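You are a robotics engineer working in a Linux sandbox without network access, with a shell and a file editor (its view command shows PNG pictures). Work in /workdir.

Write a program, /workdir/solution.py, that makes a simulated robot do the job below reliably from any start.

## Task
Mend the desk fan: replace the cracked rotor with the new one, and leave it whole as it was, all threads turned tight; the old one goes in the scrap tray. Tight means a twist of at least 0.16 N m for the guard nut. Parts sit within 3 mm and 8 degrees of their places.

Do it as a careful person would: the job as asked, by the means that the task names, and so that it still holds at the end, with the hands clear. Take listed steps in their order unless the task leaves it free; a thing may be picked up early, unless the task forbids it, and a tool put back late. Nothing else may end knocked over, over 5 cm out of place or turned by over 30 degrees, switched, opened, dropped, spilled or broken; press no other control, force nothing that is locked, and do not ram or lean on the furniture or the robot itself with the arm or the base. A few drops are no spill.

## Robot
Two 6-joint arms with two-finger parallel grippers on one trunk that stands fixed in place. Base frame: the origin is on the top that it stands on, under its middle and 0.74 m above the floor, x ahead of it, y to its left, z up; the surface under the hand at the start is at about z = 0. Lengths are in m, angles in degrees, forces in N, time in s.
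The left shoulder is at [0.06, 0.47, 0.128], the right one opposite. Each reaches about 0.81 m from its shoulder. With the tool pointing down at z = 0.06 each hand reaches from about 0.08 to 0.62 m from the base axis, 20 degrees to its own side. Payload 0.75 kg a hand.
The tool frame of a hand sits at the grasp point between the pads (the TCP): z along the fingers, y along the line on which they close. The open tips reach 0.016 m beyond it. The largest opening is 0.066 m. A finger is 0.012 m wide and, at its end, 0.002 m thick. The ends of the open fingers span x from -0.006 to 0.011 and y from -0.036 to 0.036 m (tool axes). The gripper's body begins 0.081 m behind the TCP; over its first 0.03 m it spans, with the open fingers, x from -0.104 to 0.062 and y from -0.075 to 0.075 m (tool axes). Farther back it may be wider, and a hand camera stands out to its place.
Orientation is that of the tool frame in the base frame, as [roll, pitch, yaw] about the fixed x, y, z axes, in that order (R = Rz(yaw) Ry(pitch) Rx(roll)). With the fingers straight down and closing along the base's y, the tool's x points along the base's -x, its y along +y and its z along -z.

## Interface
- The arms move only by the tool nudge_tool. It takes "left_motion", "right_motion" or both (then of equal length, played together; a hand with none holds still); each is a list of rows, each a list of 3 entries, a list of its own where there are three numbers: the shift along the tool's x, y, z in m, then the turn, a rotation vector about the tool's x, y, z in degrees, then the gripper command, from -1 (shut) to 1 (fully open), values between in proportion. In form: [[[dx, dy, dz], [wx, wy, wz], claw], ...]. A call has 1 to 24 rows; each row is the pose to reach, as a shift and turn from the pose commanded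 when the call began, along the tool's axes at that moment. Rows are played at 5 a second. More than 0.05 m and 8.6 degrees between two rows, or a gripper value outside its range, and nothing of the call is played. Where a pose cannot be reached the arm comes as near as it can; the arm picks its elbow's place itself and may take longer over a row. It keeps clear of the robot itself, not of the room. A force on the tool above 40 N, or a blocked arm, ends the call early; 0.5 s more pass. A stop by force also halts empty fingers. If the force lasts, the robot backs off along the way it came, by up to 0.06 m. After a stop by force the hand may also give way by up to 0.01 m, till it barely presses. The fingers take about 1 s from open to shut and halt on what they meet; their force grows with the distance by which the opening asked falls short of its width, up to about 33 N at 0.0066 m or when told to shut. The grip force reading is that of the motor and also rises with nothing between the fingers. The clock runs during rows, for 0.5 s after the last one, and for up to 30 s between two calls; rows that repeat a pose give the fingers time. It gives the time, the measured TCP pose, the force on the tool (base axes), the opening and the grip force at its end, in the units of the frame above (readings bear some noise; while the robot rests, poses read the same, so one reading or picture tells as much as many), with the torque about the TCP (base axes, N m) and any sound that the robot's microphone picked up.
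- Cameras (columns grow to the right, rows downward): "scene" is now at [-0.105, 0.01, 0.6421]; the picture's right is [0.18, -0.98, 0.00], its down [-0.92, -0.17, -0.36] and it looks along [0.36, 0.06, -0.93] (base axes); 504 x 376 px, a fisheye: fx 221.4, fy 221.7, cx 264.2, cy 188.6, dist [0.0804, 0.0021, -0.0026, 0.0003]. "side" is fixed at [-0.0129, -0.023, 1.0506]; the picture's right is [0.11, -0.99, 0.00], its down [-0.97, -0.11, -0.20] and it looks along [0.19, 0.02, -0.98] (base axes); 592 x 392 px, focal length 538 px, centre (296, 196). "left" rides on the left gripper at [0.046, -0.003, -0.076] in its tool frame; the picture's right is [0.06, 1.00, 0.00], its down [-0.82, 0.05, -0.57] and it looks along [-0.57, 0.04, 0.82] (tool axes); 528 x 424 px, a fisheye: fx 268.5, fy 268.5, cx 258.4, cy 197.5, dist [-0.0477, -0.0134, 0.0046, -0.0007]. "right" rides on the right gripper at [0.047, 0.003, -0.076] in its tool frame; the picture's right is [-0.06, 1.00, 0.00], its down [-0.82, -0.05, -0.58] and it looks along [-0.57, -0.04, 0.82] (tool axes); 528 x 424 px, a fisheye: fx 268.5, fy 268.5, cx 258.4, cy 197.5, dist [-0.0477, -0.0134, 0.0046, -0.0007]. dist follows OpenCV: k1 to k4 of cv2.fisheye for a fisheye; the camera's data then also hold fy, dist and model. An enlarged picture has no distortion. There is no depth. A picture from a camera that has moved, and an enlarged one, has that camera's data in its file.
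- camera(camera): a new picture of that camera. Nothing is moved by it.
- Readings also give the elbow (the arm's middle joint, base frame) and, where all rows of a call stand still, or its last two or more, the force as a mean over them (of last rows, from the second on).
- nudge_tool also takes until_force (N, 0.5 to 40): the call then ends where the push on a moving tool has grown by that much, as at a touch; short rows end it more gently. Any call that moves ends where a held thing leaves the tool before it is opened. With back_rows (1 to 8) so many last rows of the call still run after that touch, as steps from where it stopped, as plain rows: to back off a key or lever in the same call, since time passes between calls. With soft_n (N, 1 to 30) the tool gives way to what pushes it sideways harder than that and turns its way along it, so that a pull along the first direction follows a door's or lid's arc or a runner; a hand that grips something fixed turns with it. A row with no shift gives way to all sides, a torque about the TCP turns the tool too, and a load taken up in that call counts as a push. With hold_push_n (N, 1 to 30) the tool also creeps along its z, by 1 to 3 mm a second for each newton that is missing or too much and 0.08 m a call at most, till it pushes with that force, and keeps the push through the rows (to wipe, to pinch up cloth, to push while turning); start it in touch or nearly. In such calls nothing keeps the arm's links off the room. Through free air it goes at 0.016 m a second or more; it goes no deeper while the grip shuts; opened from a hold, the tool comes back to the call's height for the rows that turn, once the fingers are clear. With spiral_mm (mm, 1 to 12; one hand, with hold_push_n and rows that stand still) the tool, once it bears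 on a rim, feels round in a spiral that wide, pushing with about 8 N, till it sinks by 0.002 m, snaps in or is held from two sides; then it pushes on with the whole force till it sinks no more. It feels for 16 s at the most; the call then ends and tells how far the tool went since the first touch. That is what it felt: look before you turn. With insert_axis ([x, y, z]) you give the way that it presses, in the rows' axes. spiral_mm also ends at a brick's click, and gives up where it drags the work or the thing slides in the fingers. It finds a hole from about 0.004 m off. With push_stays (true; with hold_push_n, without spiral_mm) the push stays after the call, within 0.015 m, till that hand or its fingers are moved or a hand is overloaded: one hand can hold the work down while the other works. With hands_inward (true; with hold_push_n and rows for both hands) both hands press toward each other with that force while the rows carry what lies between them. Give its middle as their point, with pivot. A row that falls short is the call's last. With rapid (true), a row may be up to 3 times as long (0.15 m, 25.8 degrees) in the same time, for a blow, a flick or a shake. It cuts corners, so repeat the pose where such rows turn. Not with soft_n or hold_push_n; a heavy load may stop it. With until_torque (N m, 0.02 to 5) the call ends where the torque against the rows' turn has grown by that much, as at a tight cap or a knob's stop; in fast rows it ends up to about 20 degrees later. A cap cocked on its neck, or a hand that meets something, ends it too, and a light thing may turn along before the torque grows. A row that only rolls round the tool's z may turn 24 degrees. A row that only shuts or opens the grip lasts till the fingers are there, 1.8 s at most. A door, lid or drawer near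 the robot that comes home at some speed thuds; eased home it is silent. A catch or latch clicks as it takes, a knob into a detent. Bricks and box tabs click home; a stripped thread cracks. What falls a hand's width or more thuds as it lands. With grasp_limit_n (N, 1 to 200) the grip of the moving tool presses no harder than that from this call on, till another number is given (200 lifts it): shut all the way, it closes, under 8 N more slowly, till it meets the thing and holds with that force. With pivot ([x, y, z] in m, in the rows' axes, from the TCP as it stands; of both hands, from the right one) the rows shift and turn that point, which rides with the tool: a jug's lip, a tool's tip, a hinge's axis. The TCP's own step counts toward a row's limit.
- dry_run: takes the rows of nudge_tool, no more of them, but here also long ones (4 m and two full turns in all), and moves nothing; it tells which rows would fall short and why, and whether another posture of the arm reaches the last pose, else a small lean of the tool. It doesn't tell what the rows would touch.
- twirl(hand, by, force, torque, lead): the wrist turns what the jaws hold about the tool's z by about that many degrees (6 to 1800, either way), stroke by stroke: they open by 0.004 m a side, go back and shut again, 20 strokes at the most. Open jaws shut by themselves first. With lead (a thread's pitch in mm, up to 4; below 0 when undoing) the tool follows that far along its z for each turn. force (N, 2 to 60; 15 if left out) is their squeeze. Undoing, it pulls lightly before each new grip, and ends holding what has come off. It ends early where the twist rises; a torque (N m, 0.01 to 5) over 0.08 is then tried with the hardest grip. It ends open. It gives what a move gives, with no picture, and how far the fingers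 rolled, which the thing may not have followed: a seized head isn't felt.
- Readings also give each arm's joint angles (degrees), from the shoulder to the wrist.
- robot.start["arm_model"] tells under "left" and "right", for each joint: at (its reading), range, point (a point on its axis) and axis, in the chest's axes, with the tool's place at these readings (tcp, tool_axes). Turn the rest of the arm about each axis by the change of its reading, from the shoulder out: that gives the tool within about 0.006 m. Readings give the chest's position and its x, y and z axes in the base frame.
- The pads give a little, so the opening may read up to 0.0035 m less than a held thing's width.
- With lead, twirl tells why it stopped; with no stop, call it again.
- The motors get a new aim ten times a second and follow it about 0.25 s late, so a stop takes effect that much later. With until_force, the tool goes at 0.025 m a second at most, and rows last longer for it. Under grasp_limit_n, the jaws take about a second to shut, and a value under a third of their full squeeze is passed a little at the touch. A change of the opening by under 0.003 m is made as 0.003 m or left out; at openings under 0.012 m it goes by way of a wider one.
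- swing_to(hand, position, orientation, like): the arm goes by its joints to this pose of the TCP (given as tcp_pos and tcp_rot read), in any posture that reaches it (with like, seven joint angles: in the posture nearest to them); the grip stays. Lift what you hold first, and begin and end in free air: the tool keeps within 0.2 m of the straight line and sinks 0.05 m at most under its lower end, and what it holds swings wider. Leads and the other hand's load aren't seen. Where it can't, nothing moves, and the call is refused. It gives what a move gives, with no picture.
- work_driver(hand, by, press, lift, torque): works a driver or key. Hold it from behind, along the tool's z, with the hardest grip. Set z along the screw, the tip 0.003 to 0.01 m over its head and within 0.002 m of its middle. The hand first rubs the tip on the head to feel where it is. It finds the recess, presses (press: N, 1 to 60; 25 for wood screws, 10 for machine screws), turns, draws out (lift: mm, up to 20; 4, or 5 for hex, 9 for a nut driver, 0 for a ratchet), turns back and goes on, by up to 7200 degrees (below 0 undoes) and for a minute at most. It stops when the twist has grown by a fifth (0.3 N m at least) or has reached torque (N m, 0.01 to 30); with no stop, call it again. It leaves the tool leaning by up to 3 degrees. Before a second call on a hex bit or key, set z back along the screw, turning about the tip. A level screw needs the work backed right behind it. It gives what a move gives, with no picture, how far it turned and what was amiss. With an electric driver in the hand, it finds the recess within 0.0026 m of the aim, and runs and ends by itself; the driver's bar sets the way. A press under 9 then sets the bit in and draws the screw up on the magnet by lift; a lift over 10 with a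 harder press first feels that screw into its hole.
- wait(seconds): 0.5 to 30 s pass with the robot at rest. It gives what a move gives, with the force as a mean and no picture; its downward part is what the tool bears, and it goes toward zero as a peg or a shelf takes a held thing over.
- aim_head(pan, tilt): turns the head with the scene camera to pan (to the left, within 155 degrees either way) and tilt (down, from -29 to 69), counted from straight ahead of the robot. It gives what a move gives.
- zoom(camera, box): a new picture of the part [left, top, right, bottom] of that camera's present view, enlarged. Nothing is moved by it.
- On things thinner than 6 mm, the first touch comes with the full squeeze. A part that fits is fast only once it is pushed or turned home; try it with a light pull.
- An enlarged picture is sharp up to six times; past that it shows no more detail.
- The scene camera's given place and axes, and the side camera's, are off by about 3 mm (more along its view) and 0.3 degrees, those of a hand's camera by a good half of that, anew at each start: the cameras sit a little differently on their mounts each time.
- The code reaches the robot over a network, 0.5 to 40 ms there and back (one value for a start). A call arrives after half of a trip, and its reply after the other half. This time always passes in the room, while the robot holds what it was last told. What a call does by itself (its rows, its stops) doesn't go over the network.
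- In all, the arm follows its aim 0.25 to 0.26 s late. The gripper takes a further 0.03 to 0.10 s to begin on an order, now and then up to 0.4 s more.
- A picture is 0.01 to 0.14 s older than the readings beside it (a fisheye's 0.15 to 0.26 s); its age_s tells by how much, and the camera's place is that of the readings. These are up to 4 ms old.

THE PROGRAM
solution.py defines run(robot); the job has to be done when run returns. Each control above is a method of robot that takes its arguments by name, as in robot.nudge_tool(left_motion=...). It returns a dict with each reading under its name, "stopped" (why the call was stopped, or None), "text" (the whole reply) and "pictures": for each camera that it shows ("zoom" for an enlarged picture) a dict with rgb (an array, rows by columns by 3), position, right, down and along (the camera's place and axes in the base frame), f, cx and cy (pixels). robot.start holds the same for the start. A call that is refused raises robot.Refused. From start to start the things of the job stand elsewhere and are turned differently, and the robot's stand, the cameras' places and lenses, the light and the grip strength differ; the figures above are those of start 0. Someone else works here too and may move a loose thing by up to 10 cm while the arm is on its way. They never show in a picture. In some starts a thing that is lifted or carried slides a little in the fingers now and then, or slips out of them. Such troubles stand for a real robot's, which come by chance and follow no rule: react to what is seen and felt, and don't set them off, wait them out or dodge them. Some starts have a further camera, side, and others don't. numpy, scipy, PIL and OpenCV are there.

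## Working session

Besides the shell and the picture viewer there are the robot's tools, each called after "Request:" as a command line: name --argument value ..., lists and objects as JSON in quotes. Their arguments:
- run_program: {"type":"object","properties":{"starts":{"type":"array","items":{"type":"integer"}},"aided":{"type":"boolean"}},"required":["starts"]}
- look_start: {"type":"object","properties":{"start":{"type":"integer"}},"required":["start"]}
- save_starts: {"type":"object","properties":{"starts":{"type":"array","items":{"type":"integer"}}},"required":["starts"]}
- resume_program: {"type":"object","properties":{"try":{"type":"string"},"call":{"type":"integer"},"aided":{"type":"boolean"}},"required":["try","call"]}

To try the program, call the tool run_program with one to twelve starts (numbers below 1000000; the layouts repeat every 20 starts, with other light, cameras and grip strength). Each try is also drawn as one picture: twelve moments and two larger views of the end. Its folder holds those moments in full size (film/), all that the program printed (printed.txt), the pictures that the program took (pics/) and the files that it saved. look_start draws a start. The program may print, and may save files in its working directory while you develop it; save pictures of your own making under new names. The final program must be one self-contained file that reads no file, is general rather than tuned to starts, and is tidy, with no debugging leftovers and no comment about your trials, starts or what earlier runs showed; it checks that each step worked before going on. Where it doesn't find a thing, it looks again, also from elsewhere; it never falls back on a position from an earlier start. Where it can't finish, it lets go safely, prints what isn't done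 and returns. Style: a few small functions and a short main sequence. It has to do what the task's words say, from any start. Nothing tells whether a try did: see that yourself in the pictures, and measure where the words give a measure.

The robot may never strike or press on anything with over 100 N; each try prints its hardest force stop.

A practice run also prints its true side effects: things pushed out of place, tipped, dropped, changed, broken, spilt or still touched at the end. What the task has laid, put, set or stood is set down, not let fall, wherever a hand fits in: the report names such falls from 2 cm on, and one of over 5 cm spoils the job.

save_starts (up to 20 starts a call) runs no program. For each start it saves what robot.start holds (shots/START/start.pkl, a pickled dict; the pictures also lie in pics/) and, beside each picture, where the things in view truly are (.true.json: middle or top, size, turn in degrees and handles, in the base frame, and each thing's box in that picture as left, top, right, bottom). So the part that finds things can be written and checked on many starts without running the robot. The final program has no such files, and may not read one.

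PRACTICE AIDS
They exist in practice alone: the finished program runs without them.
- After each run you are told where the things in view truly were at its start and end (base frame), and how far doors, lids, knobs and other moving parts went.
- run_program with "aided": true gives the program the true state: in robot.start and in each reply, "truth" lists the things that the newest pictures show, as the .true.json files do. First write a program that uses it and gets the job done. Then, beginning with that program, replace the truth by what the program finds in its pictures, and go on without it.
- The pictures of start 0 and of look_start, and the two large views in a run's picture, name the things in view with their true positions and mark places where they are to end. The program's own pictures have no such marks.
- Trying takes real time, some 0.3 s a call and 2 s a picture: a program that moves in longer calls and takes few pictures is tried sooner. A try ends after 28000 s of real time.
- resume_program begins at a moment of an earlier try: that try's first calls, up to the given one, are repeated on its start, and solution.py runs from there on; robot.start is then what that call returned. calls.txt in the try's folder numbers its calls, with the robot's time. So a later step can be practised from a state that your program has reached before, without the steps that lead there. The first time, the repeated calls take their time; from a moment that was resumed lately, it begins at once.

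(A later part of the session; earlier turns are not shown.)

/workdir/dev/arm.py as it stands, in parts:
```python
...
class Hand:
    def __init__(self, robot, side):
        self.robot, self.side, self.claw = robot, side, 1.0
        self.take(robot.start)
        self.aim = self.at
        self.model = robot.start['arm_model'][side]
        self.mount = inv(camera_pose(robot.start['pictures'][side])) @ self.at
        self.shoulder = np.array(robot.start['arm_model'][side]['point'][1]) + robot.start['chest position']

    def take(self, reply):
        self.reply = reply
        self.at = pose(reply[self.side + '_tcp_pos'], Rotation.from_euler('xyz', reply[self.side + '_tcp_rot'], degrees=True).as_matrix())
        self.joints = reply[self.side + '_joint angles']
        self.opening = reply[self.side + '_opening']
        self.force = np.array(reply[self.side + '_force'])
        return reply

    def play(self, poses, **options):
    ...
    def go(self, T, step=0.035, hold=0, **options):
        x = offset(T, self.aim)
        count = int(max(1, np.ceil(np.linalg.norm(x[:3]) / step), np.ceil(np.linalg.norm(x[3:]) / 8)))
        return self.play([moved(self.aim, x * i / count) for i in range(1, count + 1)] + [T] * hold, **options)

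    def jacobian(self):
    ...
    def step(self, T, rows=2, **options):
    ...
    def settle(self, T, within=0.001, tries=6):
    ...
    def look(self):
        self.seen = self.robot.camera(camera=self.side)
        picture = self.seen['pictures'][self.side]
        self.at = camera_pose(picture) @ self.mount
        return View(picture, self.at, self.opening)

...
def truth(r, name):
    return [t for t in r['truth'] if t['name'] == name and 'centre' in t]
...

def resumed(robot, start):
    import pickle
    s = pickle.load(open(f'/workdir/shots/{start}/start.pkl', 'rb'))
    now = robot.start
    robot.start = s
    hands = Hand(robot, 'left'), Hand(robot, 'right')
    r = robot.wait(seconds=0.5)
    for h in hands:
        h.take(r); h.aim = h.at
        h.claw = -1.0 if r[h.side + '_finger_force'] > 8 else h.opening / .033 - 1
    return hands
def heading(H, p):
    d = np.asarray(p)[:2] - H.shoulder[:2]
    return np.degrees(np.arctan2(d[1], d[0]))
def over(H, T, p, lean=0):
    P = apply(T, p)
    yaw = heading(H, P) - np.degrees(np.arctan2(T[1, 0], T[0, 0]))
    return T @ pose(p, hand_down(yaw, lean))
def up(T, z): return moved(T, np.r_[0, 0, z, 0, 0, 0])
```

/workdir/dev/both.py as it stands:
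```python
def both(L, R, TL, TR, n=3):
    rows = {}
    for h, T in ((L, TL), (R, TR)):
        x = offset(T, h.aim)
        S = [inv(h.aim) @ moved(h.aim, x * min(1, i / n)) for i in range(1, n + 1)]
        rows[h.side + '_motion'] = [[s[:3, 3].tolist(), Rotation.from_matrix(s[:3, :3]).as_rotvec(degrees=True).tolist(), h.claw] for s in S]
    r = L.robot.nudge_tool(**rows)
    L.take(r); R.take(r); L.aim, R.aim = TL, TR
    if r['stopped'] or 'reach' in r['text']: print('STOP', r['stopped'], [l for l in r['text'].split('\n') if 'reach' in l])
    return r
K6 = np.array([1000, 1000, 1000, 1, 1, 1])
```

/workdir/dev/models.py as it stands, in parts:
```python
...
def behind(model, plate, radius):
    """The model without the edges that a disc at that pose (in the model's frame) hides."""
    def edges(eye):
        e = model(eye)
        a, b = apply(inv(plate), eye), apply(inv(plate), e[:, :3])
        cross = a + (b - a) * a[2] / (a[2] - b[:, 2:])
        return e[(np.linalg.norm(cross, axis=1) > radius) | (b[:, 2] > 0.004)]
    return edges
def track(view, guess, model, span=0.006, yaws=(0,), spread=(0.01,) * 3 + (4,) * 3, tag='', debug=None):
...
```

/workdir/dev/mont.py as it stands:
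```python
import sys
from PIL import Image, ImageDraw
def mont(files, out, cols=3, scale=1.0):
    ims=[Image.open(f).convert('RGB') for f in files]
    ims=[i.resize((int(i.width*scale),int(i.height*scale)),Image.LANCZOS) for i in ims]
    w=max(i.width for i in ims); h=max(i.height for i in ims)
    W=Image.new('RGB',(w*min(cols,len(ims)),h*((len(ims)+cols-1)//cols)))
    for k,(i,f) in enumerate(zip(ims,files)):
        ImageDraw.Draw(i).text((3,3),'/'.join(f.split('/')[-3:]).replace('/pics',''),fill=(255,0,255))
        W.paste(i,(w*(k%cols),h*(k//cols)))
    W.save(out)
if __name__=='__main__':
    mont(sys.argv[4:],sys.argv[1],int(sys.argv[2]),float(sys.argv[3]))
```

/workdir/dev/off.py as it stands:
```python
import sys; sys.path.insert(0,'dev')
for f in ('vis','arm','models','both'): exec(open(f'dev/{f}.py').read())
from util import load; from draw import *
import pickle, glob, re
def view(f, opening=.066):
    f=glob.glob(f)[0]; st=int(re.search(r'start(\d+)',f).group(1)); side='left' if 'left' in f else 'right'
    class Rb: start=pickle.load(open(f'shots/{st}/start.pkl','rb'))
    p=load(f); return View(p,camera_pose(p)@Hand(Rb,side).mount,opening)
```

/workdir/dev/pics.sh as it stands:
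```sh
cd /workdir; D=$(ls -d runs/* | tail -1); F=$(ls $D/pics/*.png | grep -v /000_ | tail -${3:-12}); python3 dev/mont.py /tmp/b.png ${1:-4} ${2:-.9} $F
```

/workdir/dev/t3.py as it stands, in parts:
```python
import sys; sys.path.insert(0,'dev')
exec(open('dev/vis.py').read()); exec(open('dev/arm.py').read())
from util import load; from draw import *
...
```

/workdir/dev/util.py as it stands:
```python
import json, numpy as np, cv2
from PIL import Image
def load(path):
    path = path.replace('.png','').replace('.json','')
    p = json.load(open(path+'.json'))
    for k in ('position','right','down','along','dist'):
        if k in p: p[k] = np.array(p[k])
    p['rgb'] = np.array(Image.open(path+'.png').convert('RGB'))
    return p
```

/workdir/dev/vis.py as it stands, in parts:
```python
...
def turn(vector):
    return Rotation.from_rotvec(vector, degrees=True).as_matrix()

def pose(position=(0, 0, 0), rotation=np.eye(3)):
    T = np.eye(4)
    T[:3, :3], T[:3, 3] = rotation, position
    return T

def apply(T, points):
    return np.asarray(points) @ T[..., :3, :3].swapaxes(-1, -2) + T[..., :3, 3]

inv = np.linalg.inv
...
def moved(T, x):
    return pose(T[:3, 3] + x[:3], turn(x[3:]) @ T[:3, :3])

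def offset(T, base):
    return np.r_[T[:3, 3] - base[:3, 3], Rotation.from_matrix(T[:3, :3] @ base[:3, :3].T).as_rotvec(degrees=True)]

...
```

```bash
cd /workdir; bash dev/pics.sh 4 .95 8
```

```text
(no output)
```

View /tmp/b.png

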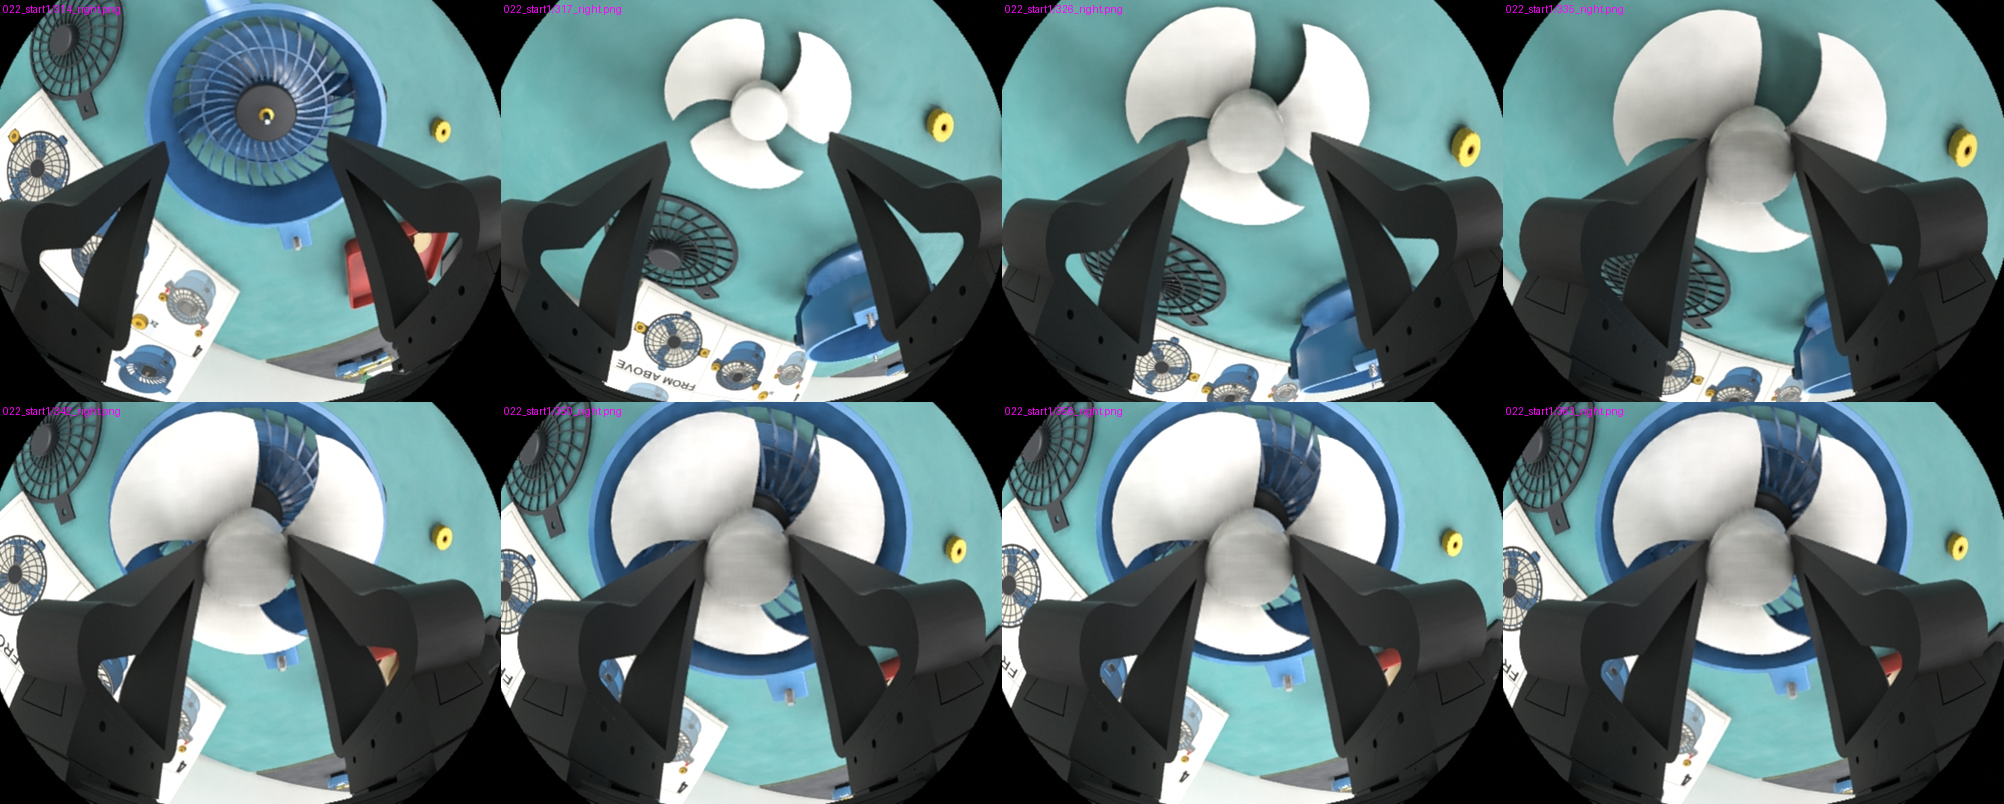

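```bash
cd /workdir
python3 - <<'E'
s=open('dev/arm.py').read()
s=s.replace("""def resumed(robot, start):
    import pickle""","""AIMS = {}
def save_aims():
    import pickle
    pickle.dump(AIMS, open('aims.pkl', 'wb'))
def resumed(robot, start, run=None, sync=False):
    import pickle, glob""")
s=s.replace("    return hands\n","""        if run:
            log = pickle.load(open(glob.glob(f'/workdir/runs/{run}*/**/aims.pkl', recursive=True)[0], 'rb'))
            past = [k for k in log if k[0] == h.side and k[1] < r['time_s'] - .45]
            if past: h.aim, h.claw = log[max(past)]
        if sync:
            h.take(robot.swing_to(hand=h.side, position=r[h.side + '_tcp_pos'], orientation=r[h.side + '_tcp_rot'], like=h.joints))
        AIMS[h.side, 0] = h.aim, h.claw
    return hands
""")
s=s.replace("""                self.aim = self.at
                return False
""","""                self.aim = self.at
            AIMS[self.side, self.reply['time_s']] = self.aim, self.claw; save_aims()
            if self.reply['stopped']:
                return False
""")
open('dev/arm.py','w').write(s)
E
tail -32 runs/022_start1/calls.txt | grep camera
cat > dev/e1.py <<'E'
def run(robot):
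    global V; V = 1
    L, R = resumed(robot, 1, sync=True)
    R.go(R.aim, hold=1)
    fan = pose([.307, -.003, .099], turn([0, 0, -109]))
    held = np.array([[-0.7471, -0.6645, 0.0178, -0.0029], [-0.6646, 0.7472, -0.0025, 0.0004], [-0.0117, -0.0137, -0.9998, 0.0315], [0, 0, 0, 1]])
    held[:3, :3] = Rotation.from_matrix(held[:3, :3]).as_matrix()
    def seat(z):
        T = over(R, fan, [0, 0, 0]) @ held
        yaw = Rotation.from_matrix((inv(fan) @ T)[:3, :3]).as_rotvec(degrees=True)[2]
        return fan @ pose([0, 0, z], turn([0, 0, yaw])) @ inv(held)
    def see():
        nonlocal fan, held
        v = R.look()
        part = track(v, R.at @ held, rotor_edges, .003, tag='held'); held = inv(R.at) @ part
        fan = track(v, fan, behind(housing_edges, inv(fan) @ part @ pose([0, 0, .008]), .066), tag='fan')
        print('rel', (offset(inv(fan) @ part, np.eye(4)) * K6).round(1), R.force, R.reply.get('sound'), [(t['centre'], t['tilt']) for t in truth(R.seen, 'new rotor') + truth(R.seen, 'desk fan')])
    R.go(up(R.aim, .1)); R.go(seat(.035)); R.go(seat(.01))
    for z in (.004, -.011, -.011):
        R.settle(seat(z), .0005); see()
    for z in (-.016, -.021, -.026, -.031, -.035):
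        R.step(seat(z)); see()
E
cat dev/vis.py dev/arm.py dev/models.py dev/both.py dev/e1.py > solution.py
```

```text
287 382.5 s camera
294 390.0 s camera
301 397.8 s camera
307 404.4 s camera
314 411.4 s camera
```

Request:
resume_program --try "022_start1" --call 287 --aided true

```text
start 1: the program ran to its end; ended at 420 s after 38 calls; force stops 0; side effects: df rotor is still touched; picture: runs/023_start1/film.png
truly, at the start (base frame, m): desk fan middle [0.292, 0.001, 0.053], turned -127.0 degrees; fan guard middle [0.292, 0.001, 0.104], turned -127.0 degrees; new rotor middle [0.252, -0.238, 0.014], turned -105.0 degrees; guard nut middle [0.346, 0.073, 0.106], turned -127.0 degrees; guard nut middle [0.237, -0.07, 0.106], turned -127.0 degrees; cracked rotor middle [0.289, 0.001, 0.078], turned -127.0 degrees; scrap tray top [0.26, 0.326, 0.004], turned -105.0 degrees; scrap tray middle [0.26, 0.326, 0.015], turned -105.0 degrees; leaflet middle [0.596, 0.017, 0.133], turned -92.0 degrees
truly, at the end (base frame, m): desk fan middle [0.308, -0.006, 0.053], turned -109.0 degrees; fan guard middle [0.424, -0.198, 0.009], turned -115.0 degrees; new rotor middle [0.306, -0.008, 0.079], turned -93.0 degrees; guard nut middle [0.144, 0.127, 0.008], turned -133.0 degrees; guard nut middle [0.145, -0.129, 0.008], turned -135.0 degrees; cracked rotor middle [0.251, 0.312, 0.018], turned -63.0 degrees; scrap tray top [0.26, 0.326, 0.004], turned -105.0 degrees; scrap tray middle [0.26, 0.326, 0.015], turned -105.0 degrees; leaflet middle [0.598, 0.017, 0.133], turned -92.0 degrees
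  settle [ 5.9 11.5  7.6  6.2  7.2  4.1] [ 0.6  0.2  0.7  0.6 -0.6 -0.1]
  track held 0.98 88 [-0.1  0.   0.1  0.  -0.1  0.1] [0.1 0.1 0.2 0.2 0.4 0.1]
  track fan 0.89 61 [-1.8 -0.3 -0.1 -0.   0.6  3.4] [0.7 0.5 0.5 0.6 1.2 0.4]
rel [  0.    1.2   3.5  -0.5  -0.6 126.3] [-10.8 -20.4  -6.6] None [([0.307, -0.008, 0.116], 1), ([0.308, -0.006, 0.053], 0)]
  settle [14.6  1.6  2.9  3.   0.7  0.6] [ 1.1  1.   7.4  1.1 -0.5  0. ]
  track held 1.0 88 [ 0.  -0.   0.1 -0.1 -0.  -0.1] [0.1 0.1 0.2 0.2 0.4 0.1]
  track fan 0.99 119 [ 0.7 -0.5 -0.5  0.6  0.3  0.1] [0.4 0.3 0.1 0.3 0.4 0.3]
rel [  1.8  -0.7 -17.8  -1.9  -1.4 126.1] [ 5.5 11.6  4.5] None [([0.305, -0.009, 0.094], 2), ([0.308, -0.006, 0.053], 0)]
  settle [ 6.9 11.4  5.6  4.9  4.4  0.4] [ 0.1  1.7  7.1  1.1 -0.6  0. ]
  track held 1.0 88 [ 0.1  0.   0.   0.1  0.1 -0. ] [0.1 0.1 0.2 0.2 0.4 0.1]
  track fan 0.99 115 [-0.4 -0.  -0.1  0.1 -0.   0. ] [0.4 0.3 0.1 0.3 0.4 0.3]
rel [  2.3   1.2 -18.4  -1.8  -0.3 125.9] [ 7.4 10.8  5. ] None [([0.307, -0.011, 0.093], 1), ([0.308, -0.006, 0.053], 0)]
  track held 1.0 88 [-0. -0.  0. -0. -0. -0.] [0.1 0.1 0.2 0.2 0.3 0.1]
  track fan 0.99 114 [ 0.2 -0.   0.1 -0.  -0.1 -0. ] [0.4 0.3 0.1 0.3 0.4 0.3]
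rel [  1.   -0.2 -20.9  -0.8  -0.1 125.9] [ 6.7 12.6  2.9] None [([0.306, -0.009, 0.091], 1), ([0.308, -0.006, 0.053], 0)]
  track held 1.0 88 [ 0.   0.  -0.   0.1  0.   0. ] [0.1 0.1 0.2 0.2 0.3 0.1]
  track fan 0.99 111 [ 0.2 -0.1 -0.   0.  -0.1 -0. ] [0.4 0.3 0.1 0.3 0.4 0.3]
rel [ -0.4  -0.2 -23.7  -0.4   0.  126. ] [2.3 0.3 3.7] None [([0.306, -0.008, 0.088], 0), ([0.308, -0.006, 0.053], 0)]
  track held 1.0 88 [ 0.   0.   0.  -0.   0.1 -0. ] [0.1 0.1 0.2 0.2 0.3 0.1]
  track fan 0.99 109 [ 0.1  0.2 -0.4  0.   0.1  0. ] [0.4 0.3 0.1 0.3 0.4 0.3]
rel [  0.2  -0.2 -26.2  -0.7  -0.1 126. ] [2.6 3.1 5.7] None [([0.306, -0.008, 0.085], 0), ([0.308, -0.006, 0.053], 0)]
  track held 1.0 88 [ 0.  0. -0.  0.  0. -0.] [0.1 0.1 0.2 0.2 0.4 0.1]
  track fan 0.99 107 [-0.1 -0.2  0.4  0.  -0.  -0. ] [0.4 0.3 0.1 0.3 0.4 0.3]
rel [  0.2  -0.1 -31.3  -0.7   0.  125.9] [1.2 2.8 5.3] None [([0.306, -0.008, 0.08], 0), ([0.308, -0.006, 0.053], 0)]
  track held 1.0 88 [-0.   0.  -0.   0.1 -0.2 -0. ] [0.1 0.1 0.2 0.2 0.3 0.1]
  track fan 0.99 106 [-0.2 -0.1  0.1  0.  -0.  -0. ] [0.4 0.3 0.1 0.3 0.4 0.3]
rel [ -0.2  -0.  -32.9  -0.2   0.1 125.9] [0.8 2.2 9.3] None [([0.306, -0.008, 0.079], 0), ([0.308, -0.006, 0.053], 0)]
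```

```bash
cd /workdir; cat > dev/e2.py <<'E'
def run(robot):
    import pickle
    L, R = resumed(robot, 1, sync=True)
    fan = pose([.307, -.003, .099], turn([0, 0, -109]))
    R.go(up(R.aim, .1)); base = over(R, fan, [0, 0, .06]); R.go(base, hold=2)
    J = R.jacobian(); at0 = R.at; out = []
    for j, size, n in ((1, .25, 10), (2, .1, 10), (4, .15, 8), (0, .06, 8), (3, .15, 8)):
        c = np.zeros(6); seq = []
        for s in [1] * n + [-1] * (2 * n) + [1] * n:
            c[j] += s * size
            R.play([moved(base, J @ c)])
            q = np.linalg.solve(J, offset(R.at, base)); seq.append((c[j], q[j])); out.append((j, c.copy(), q))
        print(j, ' '.join(f'{a:.2f}:{b:.2f}' for a, b in seq))
    pickle.dump(out, open('hyst.pkl', 'wb'))
E
cat dev/vis.py dev/arm.py dev/models.py dev/both.py dev/e2.py > solution.py
```

```text
(no output)
```

Request:
resume_program --try "022_start1" --call 287 --aided true

```text
start 1: the program ran to its end; ended at 523 s after 181 calls; force stops 0; side effects: df rotor is still touched; picture: runs/024_start1/film.png
truly, at the start (base frame, m): desk fan middle [0.292, 0.001, 0.053], turned -127.0 degrees; fan guard middle [0.292, 0.001, 0.104], turned -127.0 degrees; new rotor middle [0.252, -0.238, 0.014], turned -105.0 degrees; guard nut middle [0.346, 0.073, 0.106], turned -127.0 degrees; guard nut middle [0.237, -0.07, 0.106], turned -127.0 degrees; cracked rotor middle [0.289, 0.001, 0.078], turned -127.0 degrees; scrap tray top [0.26, 0.326, 0.004], turned -105.0 degrees; scrap tray middle [0.26, 0.326, 0.015], turned -105.0 degrees; leaflet middle [0.596, 0.017, 0.133], turned -92.0 degrees
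truly, at the end (base frame, m): desk fan middle [0.308, -0.006, 0.053], turned -109.0 degrees; fan guard middle [0.424, -0.198, 0.009], turned -115.0 degrees; new rotor middle [0.309, -0.007, 0.128], turned -93.0 degrees; guard nut middle [0.144, 0.127, 0.008], turned -133.0 degrees; guard nut middle [0.145, -0.129, 0.008], turned -135.0 degrees; cracked rotor middle [0.251, 0.312, 0.018], turned -63.0 degrees; scrap tray top [0.26, 0.326, 0.004], turned -105.0 degrees; scrap tray middle [0.26, 0.326, 0.015], turned -105.0 degrees; leaflet middle [0.598, 0.017, 0.133], turned -92.0 degrees
1 0.25:0.38 0.50:0.55 0.75:1.16 1.00:1.40 1.25:1.81 1.50:1.81 1.75:1.96 2.00:1.98 2.25:2.79 2.50:2.74 2.25:2.74 2.00:2.85 1.75:2.86 1.50:2.79 1.25:2.82 1.00:2.83 0.75:2.78 0.50:2.65 0.25:2.58 0.00:2.58 -0.25:1.89 -0.50:1.82 -0.75:1.86 -1.00:1.79 -1.25:1.89 -1.50:1.84 -1.75:1.63 -2.00:1.56 -2.25:1.55 -2.50:0.23 -2.25:0.15 -2.00:0.26 -1.75:0.17 -1.50:0.21 -1.25:0.17 -1.00:0.15 -0.75:0.23 -0.50:0.15 -0.25:0.14 0.00:0.42
2 0.10:0.39 0.20:0.42 0.30:1.17 0.40:0.82 0.50:0.77 0.60:1.11 0.70:1.40 0.80:1.25 0.90:2.02 1.00:2.12 0.90:2.15 0.80:1.95 0.70:1.39 0.60:1.37 0.50:0.79 0.40:0.91 0.30:0.47 0.20:0.61 0.10:0.52 0.00:0.52 -0.10:0.31 -0.20:0.50 -0.30:0.31 -0.40:0.25 -0.50:0.25 -0.60:-0.29 -0.70:-0.94 -0.80:-0.99 -0.90:-0.99 -1.00:-1.50 -0.90:-1.57 -0.80:-1.11 -0.70:-1.11 -0.60:-0.52 -0.50:-0.12 -0.40:0.48 -0.30:0.55 -0.20:0.87 -0.10:1.06 -0.00:1.10
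4 0.15:-0.58 0.30:-0.62 0.45:0.15 0.60:0.17 0.75:0.35 0.90:0.33 1.05:1.02 1.20:1.04 1.05:1.09 0.90:1.16 0.75:1.16 0.60:1.31 0.45:0.75 0.30:0.62 0.15:0.45 -0.00:0.24 -0.15:0.24 -0.30:-0.30 -0.45:-0.30 -0.60:-0.20 -0.75:-0.25 -0.90:-0.38 -1.05:-0.37 -1.20:-1.45 -1.05:-1.51 -0.90:-0.41 -0.75:-0.26 -0.60:-0.58 -0.45:-0.69 -0.30:-0.35 -0.15:-0.30 0.00:-0.34
0 0.06:0.00 0.12:0.00 0.18:0.07 0.24:0.07 0.30:0.14 0.36:0.27 0.42:0.37 0.48:0.39 0.42:0.39 0.36:0.38 0.30:0.38 0.24:0.38 0.18:0.37 0.12:0.37 0.06:0.30 0.00:0.21 -0.06:0.15 -0.12:-0.08 -0.18:-0.09 -0.24:-0.16 -0.30:-0.25 -0.36:-0.29 -0.42:-0.38 -0.48:-0.43 -0.42:-0.44 -0.36:-0.45 -0.30:-0.46 -0.24:-0.45 -0.18:-0.44 -0.12:-0.44 -0.06:-0.35 0.00:-0.28
3 0.15:0.11 0.30:0.11 0.45:0.30 0.60:0.30 0.75:0.40 0.90:0.50 1.05:0.70 1.20:0.70 1.05:0.70 0.90:0.71 0.75:0.71 0.60:0.71 0.45:0.61 0.30:0.61 0.15:0.61 -0.00:0.20 -0.15:0.20 -0.30:0.21 -0.45:-0.60 -0.60:-0.60 -0.75:-0.60 -0.90:-0.60 -1.05:-0.90 -1.20:-0.90 -1.05:-0.90 -0.90:-0.90 -0.75:-0.90 -0.60:-0.80 -0.45:-0.80 -0.30:-0.79 -0.15:-0.20 0.00:-0.20
```

```bash
cd /workdir; python3 - <<'E'
import pickle,glob,numpy as np
np.set_printoptions(precision=2,suppress=True,linewidth=200)
d=pickle.load(open(glob.glob('runs/024*/**/hyst.pkl',recursive=True)[0],'rb'))
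for j,c,q in d[:112]: print(j,round(c[j],2),q)
E
```

```text
1 0.25 [ 0.05  0.38  0.9   0.21 -0.09  0.42]
1 0.5 [ 0.06  0.55  0.69  0.11 -0.14  0.23]
1 0.75 [ 0.06  1.16  0.56  0.11 -0.12  0.22]
1 1.0 [ 0.05  1.4   0.4   0.11 -0.    0.21]
1 1.25 [ 0.06  1.81  0.34  0.01 -0.15  0.21]
1 1.5 [ 0.07  1.81  0.36 -0.09 -0.17  0.22]
1 1.75 [ 0.08  1.96  0.39  0.01 -0.05  0.24]
1 2.0 [ 0.03  1.98  0.67  0.11 -0.34  0.2 ]
1 2.25 [0.05 2.79 0.38 0.11 0.04 0.22]
1 2.5 [ 0.05  2.74  0.49  0.11 -0.13  0.22]
1 2.25 [ 0.05  2.74  0.54  0.11 -0.18  0.22]
1 2.0 [0.05 2.85 0.35 0.11 0.01 0.22]
1 1.75 [0.05 2.86 0.26 0.11 0.18 0.21]
1 1.5 [ 0.08  2.79  0.73  0.01 -0.22  0.23]
1 1.25 [ 0.08  2.82  0.75  0.01 -0.18  0.23]
1 1.0 [ 0.08  2.83  0.73  0.01 -0.16  0.23]
1 0.75 [ 0.05  2.78  1.23  0.01 -0.41  0.2 ]
1 0.5 [ 0.06  2.65  1.59  0.01 -0.65  0.21]
1 0.25 [ 0.06  2.58  1.37  0.01 -0.35  0.21]
1 0.0 [ 0.06  2.58  1.12  0.01 -0.09  0.22]
1 -0.25 [ 0.06  1.89  1.13  0.01 -0.42  0.22]
1 -0.5 [ 0.06  1.82  1.21  0.01 -0.43  0.21]
1 -0.75 [ 0.06  1.86  0.52  0.01 -0.07  0.22]
1 -1.0 [0.05 1.79 0.48 0.01 0.03 0.2 ]
1 -1.25 [0.05 1.89 0.02 0.01 0.29 0.21]
1 -1.5 [ 0.05  1.84 -0.67  0.01  0.73  0.21]
1 -1.75 [ 0.03  1.63 -0.66  0.01  0.73  0.19]
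1 -2.0 [ 0.05  1.56 -1.16  0.01  0.9   0.21]
1 -2.25 [ 0.04  1.55 -1.23  0.01  0.98  0.2 ]
1 -2.5 [ 0.06  0.23  0.23  0.   -0.16  0.21]
1 -2.25 [ 0.06  0.15  0.4   0.   -0.26  0.21]
1 -2.0 [0.05 0.26 0.08 0.   0.16 0.2 ]
1 -1.75 [0.04 0.17 0.2  0.   0.03 0.19]
1 -1.5 [ 0.03  0.21  0.55  0.   -0.16  0.18]
1 -1.25 [ 0.02  0.17  0.77  0.   -0.24  0.18]
1 -1.0 [ 0.01  0.15  0.79  0.   -0.25  0.16]
1 -0.75 [ 0.01  0.23  0.66  0.   -0.29  0.16]
1 -0.5 [ 0.02  0.15  0.39  0.   -0.04  0.17]
1 -0.25 [-0.01  0.14  0.54  0.   -0.28  0.14]
1 0.0 [-0.04  0.42  0.3   0.11 -0.02  0.22]
2 0.1 [-0.05  0.39  0.39  0.11 -0.08  0.22]
2 0.2 [-0.06  0.4   0.42  0.11 -0.11  0.21]
2 0.3 [-0.06  0.42  1.17  0.11 -0.29  0.21]
2 0.4 [-0.02  0.56  0.82  0.01  0.13  0.23]
2 0.5 [-0.02  0.58  0.77  0.01  0.15  0.24]
2 0.6 [-0.04  0.49  1.11  0.01  0.    0.21]
2 0.7 [-0.02  0.47  1.4   0.01 -0.16  0.23]
2 0.8 [-0.02  0.57  1.25  0.01 -0.02  0.23]
2 0.9 [-0.02  0.47  2.02  0.01 -0.48  0.23]
2 1.0 [-0.01  0.47  2.12  0.01 -0.4   0.25]
2 0.9 [-0.01  0.47  2.15  0.01 -0.42  0.25]
2 0.8 [-0.01  0.53  1.95  0.01 -0.38  0.24]
2 0.7 [-0.04  0.55  1.39  0.01 -0.14  0.22]
2 0.6 [-0.04  0.55  1.37  0.01 -0.12  0.22]
2 0.5 [-0.03  0.68  0.79  0.01  0.23  0.23]
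2 0.4 [-0.02  0.65  0.91  0.01  0.13  0.24]
2 0.3 [-0.01  0.75  0.47  0.01  0.28  0.24]
2 0.2 [-0.01  0.67  0.61  0.01  0.12  0.25]
2 0.1 [-0.01  0.71  0.52  0.01  0.17  0.24]
2 0.0 [-0.03  0.65  0.52  0.01  0.23  0.23]
2 -0.1 [-0.05  0.74  0.31  0.21  0.34  0.22]
2 -0.2 [-0.06  0.65  0.5   0.21  0.15  0.21]
2 -0.3 [-0.07  0.73  0.31  0.21 -0.04  0.2 ]
2 -0.4 [-0.04  0.77  0.25  0.11 -0.03  0.23]
2 -0.5 [-0.04  0.71  0.25  0.11 -0.16  0.23]
2 -0.6 [-0.05  0.77 -0.29  0.11  0.01  0.22]
2 -0.7 [-0.04  0.98 -0.94  0.11  0.36  0.22]
2 -0.8 [-0.04  1.01 -0.99  0.11  0.38  0.22]
2 -0.9 [-0.04  1.01 -0.99  0.11  0.38  0.22]
2 -1.0 [-0.04  1.05 -1.5   0.11  0.64  0.23]
2 -0.9 [-0.04  1.09 -1.57  0.11  0.68  0.22]
2 -0.8 [-0.02  1.08 -1.11  0.11  0.44  0.25]
2 -0.7 [-0.01  1.13 -1.11  0.11  0.48  0.25]
2 -0.6 [-0.04  1.13 -0.52  0.11  0.09  0.23]
2 -0.5 [-0.04  1.13 -0.12  0.11 -0.12  0.22]
2 -0.4 [-0.02  1.13  0.48  0.11 -0.41  0.25]
2 -0.3 [-0.05  1.2   0.55  0.11 -0.36  0.21]
2 -0.2 [-0.06  1.13  0.87  0.11 -0.4   0.2 ]
2 -0.1 [-0.05  1.21  1.06  0.11 -0.57  0.21]
2 -0.0 [-0.06  1.2   1.1   0.11 -0.6   0.2 ]
4 0.15 [-0.02  1.2   1.08  0.01 -0.58  0.23]
4 0.3 [-0.03  1.17  1.15  0.01 -0.62  0.22]
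4 0.45 [-0.03  1.04  0.82  0.01  0.15  0.23]
4 0.6 [-0.03  1.04  0.79  0.01  0.17  0.23]
4 0.75 [-0.01  1.14  0.7   0.01  0.35  0.25]
4 0.9 [-0.03  1.18  0.89  0.01  0.33  0.23]
4 1.05 [-0.03  1.1   0.58  0.01  1.02  0.23]
4 1.2 [-0.07  1.08  0.58  0.11  1.04  0.2 ]
4 1.05 [-0.06  1.11  0.51  0.11  1.09  0.21]
4 0.9 [-0.03  1.08  0.26  0.01  1.16  0.22]
4 0.75 [-0.03  1.08  0.26  0.01  1.16  0.22]
4 0.6 [-0.02  1.19 -0.1   0.01  1.31  0.24]
4 0.45 [-0.03  1.17  0.08  0.01  0.75  0.23]
4 0.3 [-0.03  1.1   0.18  0.01  0.62  0.22]
4 0.15 [-0.05  1.17 -0.01  0.01  0.45  0.21]
4 -0.0 [-0.05  1.05  0.2   0.01  0.24  0.21]
4 -0.15 [-0.04  1.08  0.18  0.01  0.24  0.21]
4 -0.3 [ 0.03  1.15  0.46 -0.09 -0.3   0.27]
4 -0.45 [ 0.04  1.13  0.46 -0.09 -0.3   0.28]
4 -0.6 [-0.    1.19  0.11 -0.09 -0.2   0.24]
4 -0.75 [-0.    1.21  0.04  0.01 -0.25  0.25]
4 -0.9 [-0.    1.17  0.11  0.01 -0.38  0.25]
4 -1.05 [-0.01  1.18  0.08  0.01 -0.37  0.24]
4 -1.2 [ 0.01  1.17  0.68  0.01 -1.45  0.26]
4 -1.05 [ 0.01  1.16  0.75  0.01 -1.51  0.26]
4 -0.9 [ 0.02  1.12 -0.41  0.01 -0.41  0.27]
4 -0.75 [ 0.02  1.19 -0.43  0.01 -0.26  0.27]
4 -0.6 [ 0.    1.21  0.17  0.01 -0.58  0.25]
4 -0.45 [ 0.01  1.21  0.48  0.01 -0.69  0.26]
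4 -0.3 [ 0.    1.17  0.38  0.01 -0.35  0.26]
4 -0.15 [-0.01  1.19  0.31  0.01 -0.3   0.25]
4 0.0 [ 0.    1.26  0.67  0.01 -0.34  0.25]
```

```bash
cd /workdir; cat > dev/t6.py <<'E'
exec(open('dev/off.py').read())
class Rb: start=pickle.load(open('shots/1/start.pkl','rb'))
H=Hand(Rb,'right'); H.joints=[62,33,0,55,0,92,0]
# find joints for base pose
base=over(H,pose([.307,-.003,.099],turn([0,0,-109])),[0,0,.06])
def fk(q):
    m,T=H.model,np.eye(4)
    for i in (0,1,3,4,5,6):
        a=T[:3,:3]@m['axis'][i]; p=apply(T,m['point'][i]); R=turn(a*(q[i]-m['at'][i])); T=pose(p-R@p,R)@T
    return pose(Rb.start['chest position'])@T@pose(m['tcp'],Rotation.from_matrix(np.array(m['tool_axes']).T).as_matrix())
for i in range(20):
    dq=np.linalg.solve(H.jacobian(),offset(base,fk(H.joints))); H.joints=np.array(H.joints)+np.insert(dq,2,0)*.7
print(H.joints); J=H.jacobian(); Rz=turn([0,0,-heading(H,base[:3,3])])
J=np.vstack([Rz@J[:3]*1000,Rz@J[3:]]); print(J.round(2))
d=pickle.load(open(glob.glob('runs/024*/**/hyst.pkl',recursive=True)[0],'rb'))
E=np.array([J@(q-c) for j,c,q in d])
for k,n in ((0,'radial'),(1,'tang'),(2,'z'),(4,'pitch')): print(n,E[:,k].mean().round(2),E[:,k].std().round(2),' '.join(f'{x:.1f}' for x in E[:112,k]))
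E
python3 dev/t6.py
```

```text
[62.1515 37.4482  0.     47.0554  0.0025 95.5424 -0.0436]
[[ 0.    0.54 -2.98 -0.   -3.49  0.  ]
 [ 9.22 -0.    0.    3.47 -0.   -0.  ]
 [ 0.   -9.22 -5.21  0.    0.   -0.  ]
 [ 0.    0.    0.    1.   -0.   -0.  ]
 [ 0.    1.    1.   -0.    1.    0.  ]
 [ 1.    0.   -0.    0.1   0.   -1.  ]]
radial -0.5 0.73 -2.3 -1.5 -1.0 -1.0 -0.2 -0.3 -0.9 -0.8 -1.0 -0.9 -0.7 -0.6 -0.8 -0.7 -0.8 -0.6 -1.1 -1.3 -1.6 -1.6 -0.8 -0.8 0.1 -0.0 0.6 1.3 1.2 2.3 2.3 1.3 1.0 0.4 0.4 -0.1 -0.7 -0.9 -0.4 -0.7 -0.4 -0.6 -0.4 -0.0 -1.4 -1.4 -1.0 -1.3 -1.2 -1.0 -1.4 -1.7 -2.0 -1.8 -1.3 -1.6 -1.3 -1.6 -1.1 -1.3 -1.4 -2.0 -2.0 -2.3 -1.3 -1.4 -1.3 -0.6 -0.0 -0.2 -0.5 -0.2 0.2 -0.0 0.2 0.1 -0.1 -0.6 -0.7 -1.2 -0.8 -0.6 -0.0 0.4 -0.8 -0.3 -0.1 -0.0 -1.0 -0.6 -1.0 -1.1 -1.6 -1.5 -0.7 -1.0 -0.4 -0.9 -1.3 -0.7 -1.3 -1.1 -1.2 -1.5 -2.0 -0.5 -0.0 0.1 0.2 0.1 0.1 -0.3 0.2 -0.1
tang -0.06 0.87 1.2 1.0 0.9 0.8 0.6 0.4 0.8 0.7 0.8 0.9 0.9 0.9 0.8 0.8 0.8 0.8 0.5 0.5 0.6 0.6 0.6 0.6 0.6 0.5 0.5 0.5 0.3 0.5 0.4 0.5 0.5 0.4 0.3 0.2 0.2 0.1 0.1 0.2 -0.1 -0.0 -0.1 -0.2 -0.1 -0.2 -0.1 -0.3 -0.2 -0.2 -0.1 -0.0 -0.0 -0.1 -0.3 -0.3 -0.2 -0.1 -0.1 -0.0 -0.1 -0.2 0.3 0.2 0.1 0.0 0.0 -0.1 -0.0 0.0 0.0 0.0 -0.0 0.2 0.3 0.0 -0.0 0.2 -0.1 -0.2 -0.1 -0.2 -0.2 -0.2 -0.2 -0.2 -0.1 -0.2 -0.2 -0.2 -0.2 -0.3 -0.3 -0.2 -0.2 -0.3 -0.4 -0.4 -0.4 -0.0 0.0 -0.3 -0.0 -0.0 -0.1 0.1 0.1 0.2 0.2 0.0 0.1 0.1 -0.0 0.0
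z -13.14 5.42 -6.0 -4.0 -6.7 -5.8 -7.0 -4.8 -4.0 -3.3 -6.9 -4.8 -7.3 -9.6 -11.6 -15.7 -18.4 -20.6 -25.1 -28.1 -28.7 -29.6 -25.6 -27.7 -26.7 -28.2 -29.0 -27.3 -27.7 -26.8 -28.6 -26.4 -24.3 -21.3 -18.8 -18.7 -17.1 -14.8 -12.4 -8.0 -6.4 -5.4 -5.1 -4.8 -8.4 -7.3 -6.8 -7.2 -7.9 -7.6 -10.1 -10.2 -10.8 -10.8 -8.6 -9.1 -7.8 -8.7 -7.8 -8.3 -8.7 -8.7 -9.0 -9.6 -9.9 -10.5 -10.4 -8.7 -7.8 -8.3 -8.8 -7.1 -6.6 -8.3 -8.3 -10.8 -12.4 -15.0 -15.5 -16.0 -17.2 -16.8 -16.7 -16.8 -13.8 -13.7 -14.2 -15.5 -13.1 -12.9 -12.8 -11.3 -11.3 -10.4 -11.2 -11.1 -10.7 -10.8 -10.9 -12.9 -12.8 -11.5 -11.3 -11.3 -11.3 -14.3 -14.6 -8.2 -8.7 -12.0 -13.6 -12.7 -12.5 -15.2
pitch 1.58 0.6 0.9 0.6 0.8 0.8 0.7 0.5 0.5 0.3 0.9 0.6 0.8 1.2 1.5 1.8 2.1 2.4 2.8 3.1 3.3 3.6 2.8 3.1 3.0 3.3 3.4 3.4 3.4 3.3 3.5 2.8 2.5 2.5 2.1 2.1 1.9 1.7 1.3 1.0 0.6 0.7 0.6 0.5 1.0 1.1 1.0 1.0 1.0 1.0 1.1 1.2 1.3 1.3 1.1 1.2 1.2 1.3 1.2 1.2 1.3 1.4 1.5 1.5 1.3 1.4 1.3 1.1 1.1 1.2 1.3 1.2 1.1 1.2 1.2 1.3 1.4 1.6 1.7 1.8 1.8 1.7 1.5 1.4 1.5 1.4 1.4 1.5 1.6 1.5 1.6 1.6 1.7 1.8 1.5 1.6 1.4 1.5 1.6 1.6 1.7 1.7 1.7 1.8 1.9 1.6 1.4 1.2 1.2 1.4 1.4 1.5 1.3 1.6
```

```bash
cd /workdir; ls; ls dev runs | head -100
```

```text
dev
pics
runs
shots
solution.py
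start0
dev:
arm.py
base.py
both.py
draw.py
e1.py
e2.py
last.sh
lay.py
models.py
mont.py
off.py
pics.sh
t1.py
t2.py
t3.py
t4.py
t5.py
t6.py
util.py
vis.py
vis0.py

runs:
002_start0
003_start1
004_start1
005_start1
006_start1
007_start3
008_start1
009_start1
010_start1
011_start1
012_start1
013_start1
014_start1
015_start1
016_start1
017_start1
018_start1
019_start1
020_start1
021_start1
022_start1
023_start1
024_start1
```

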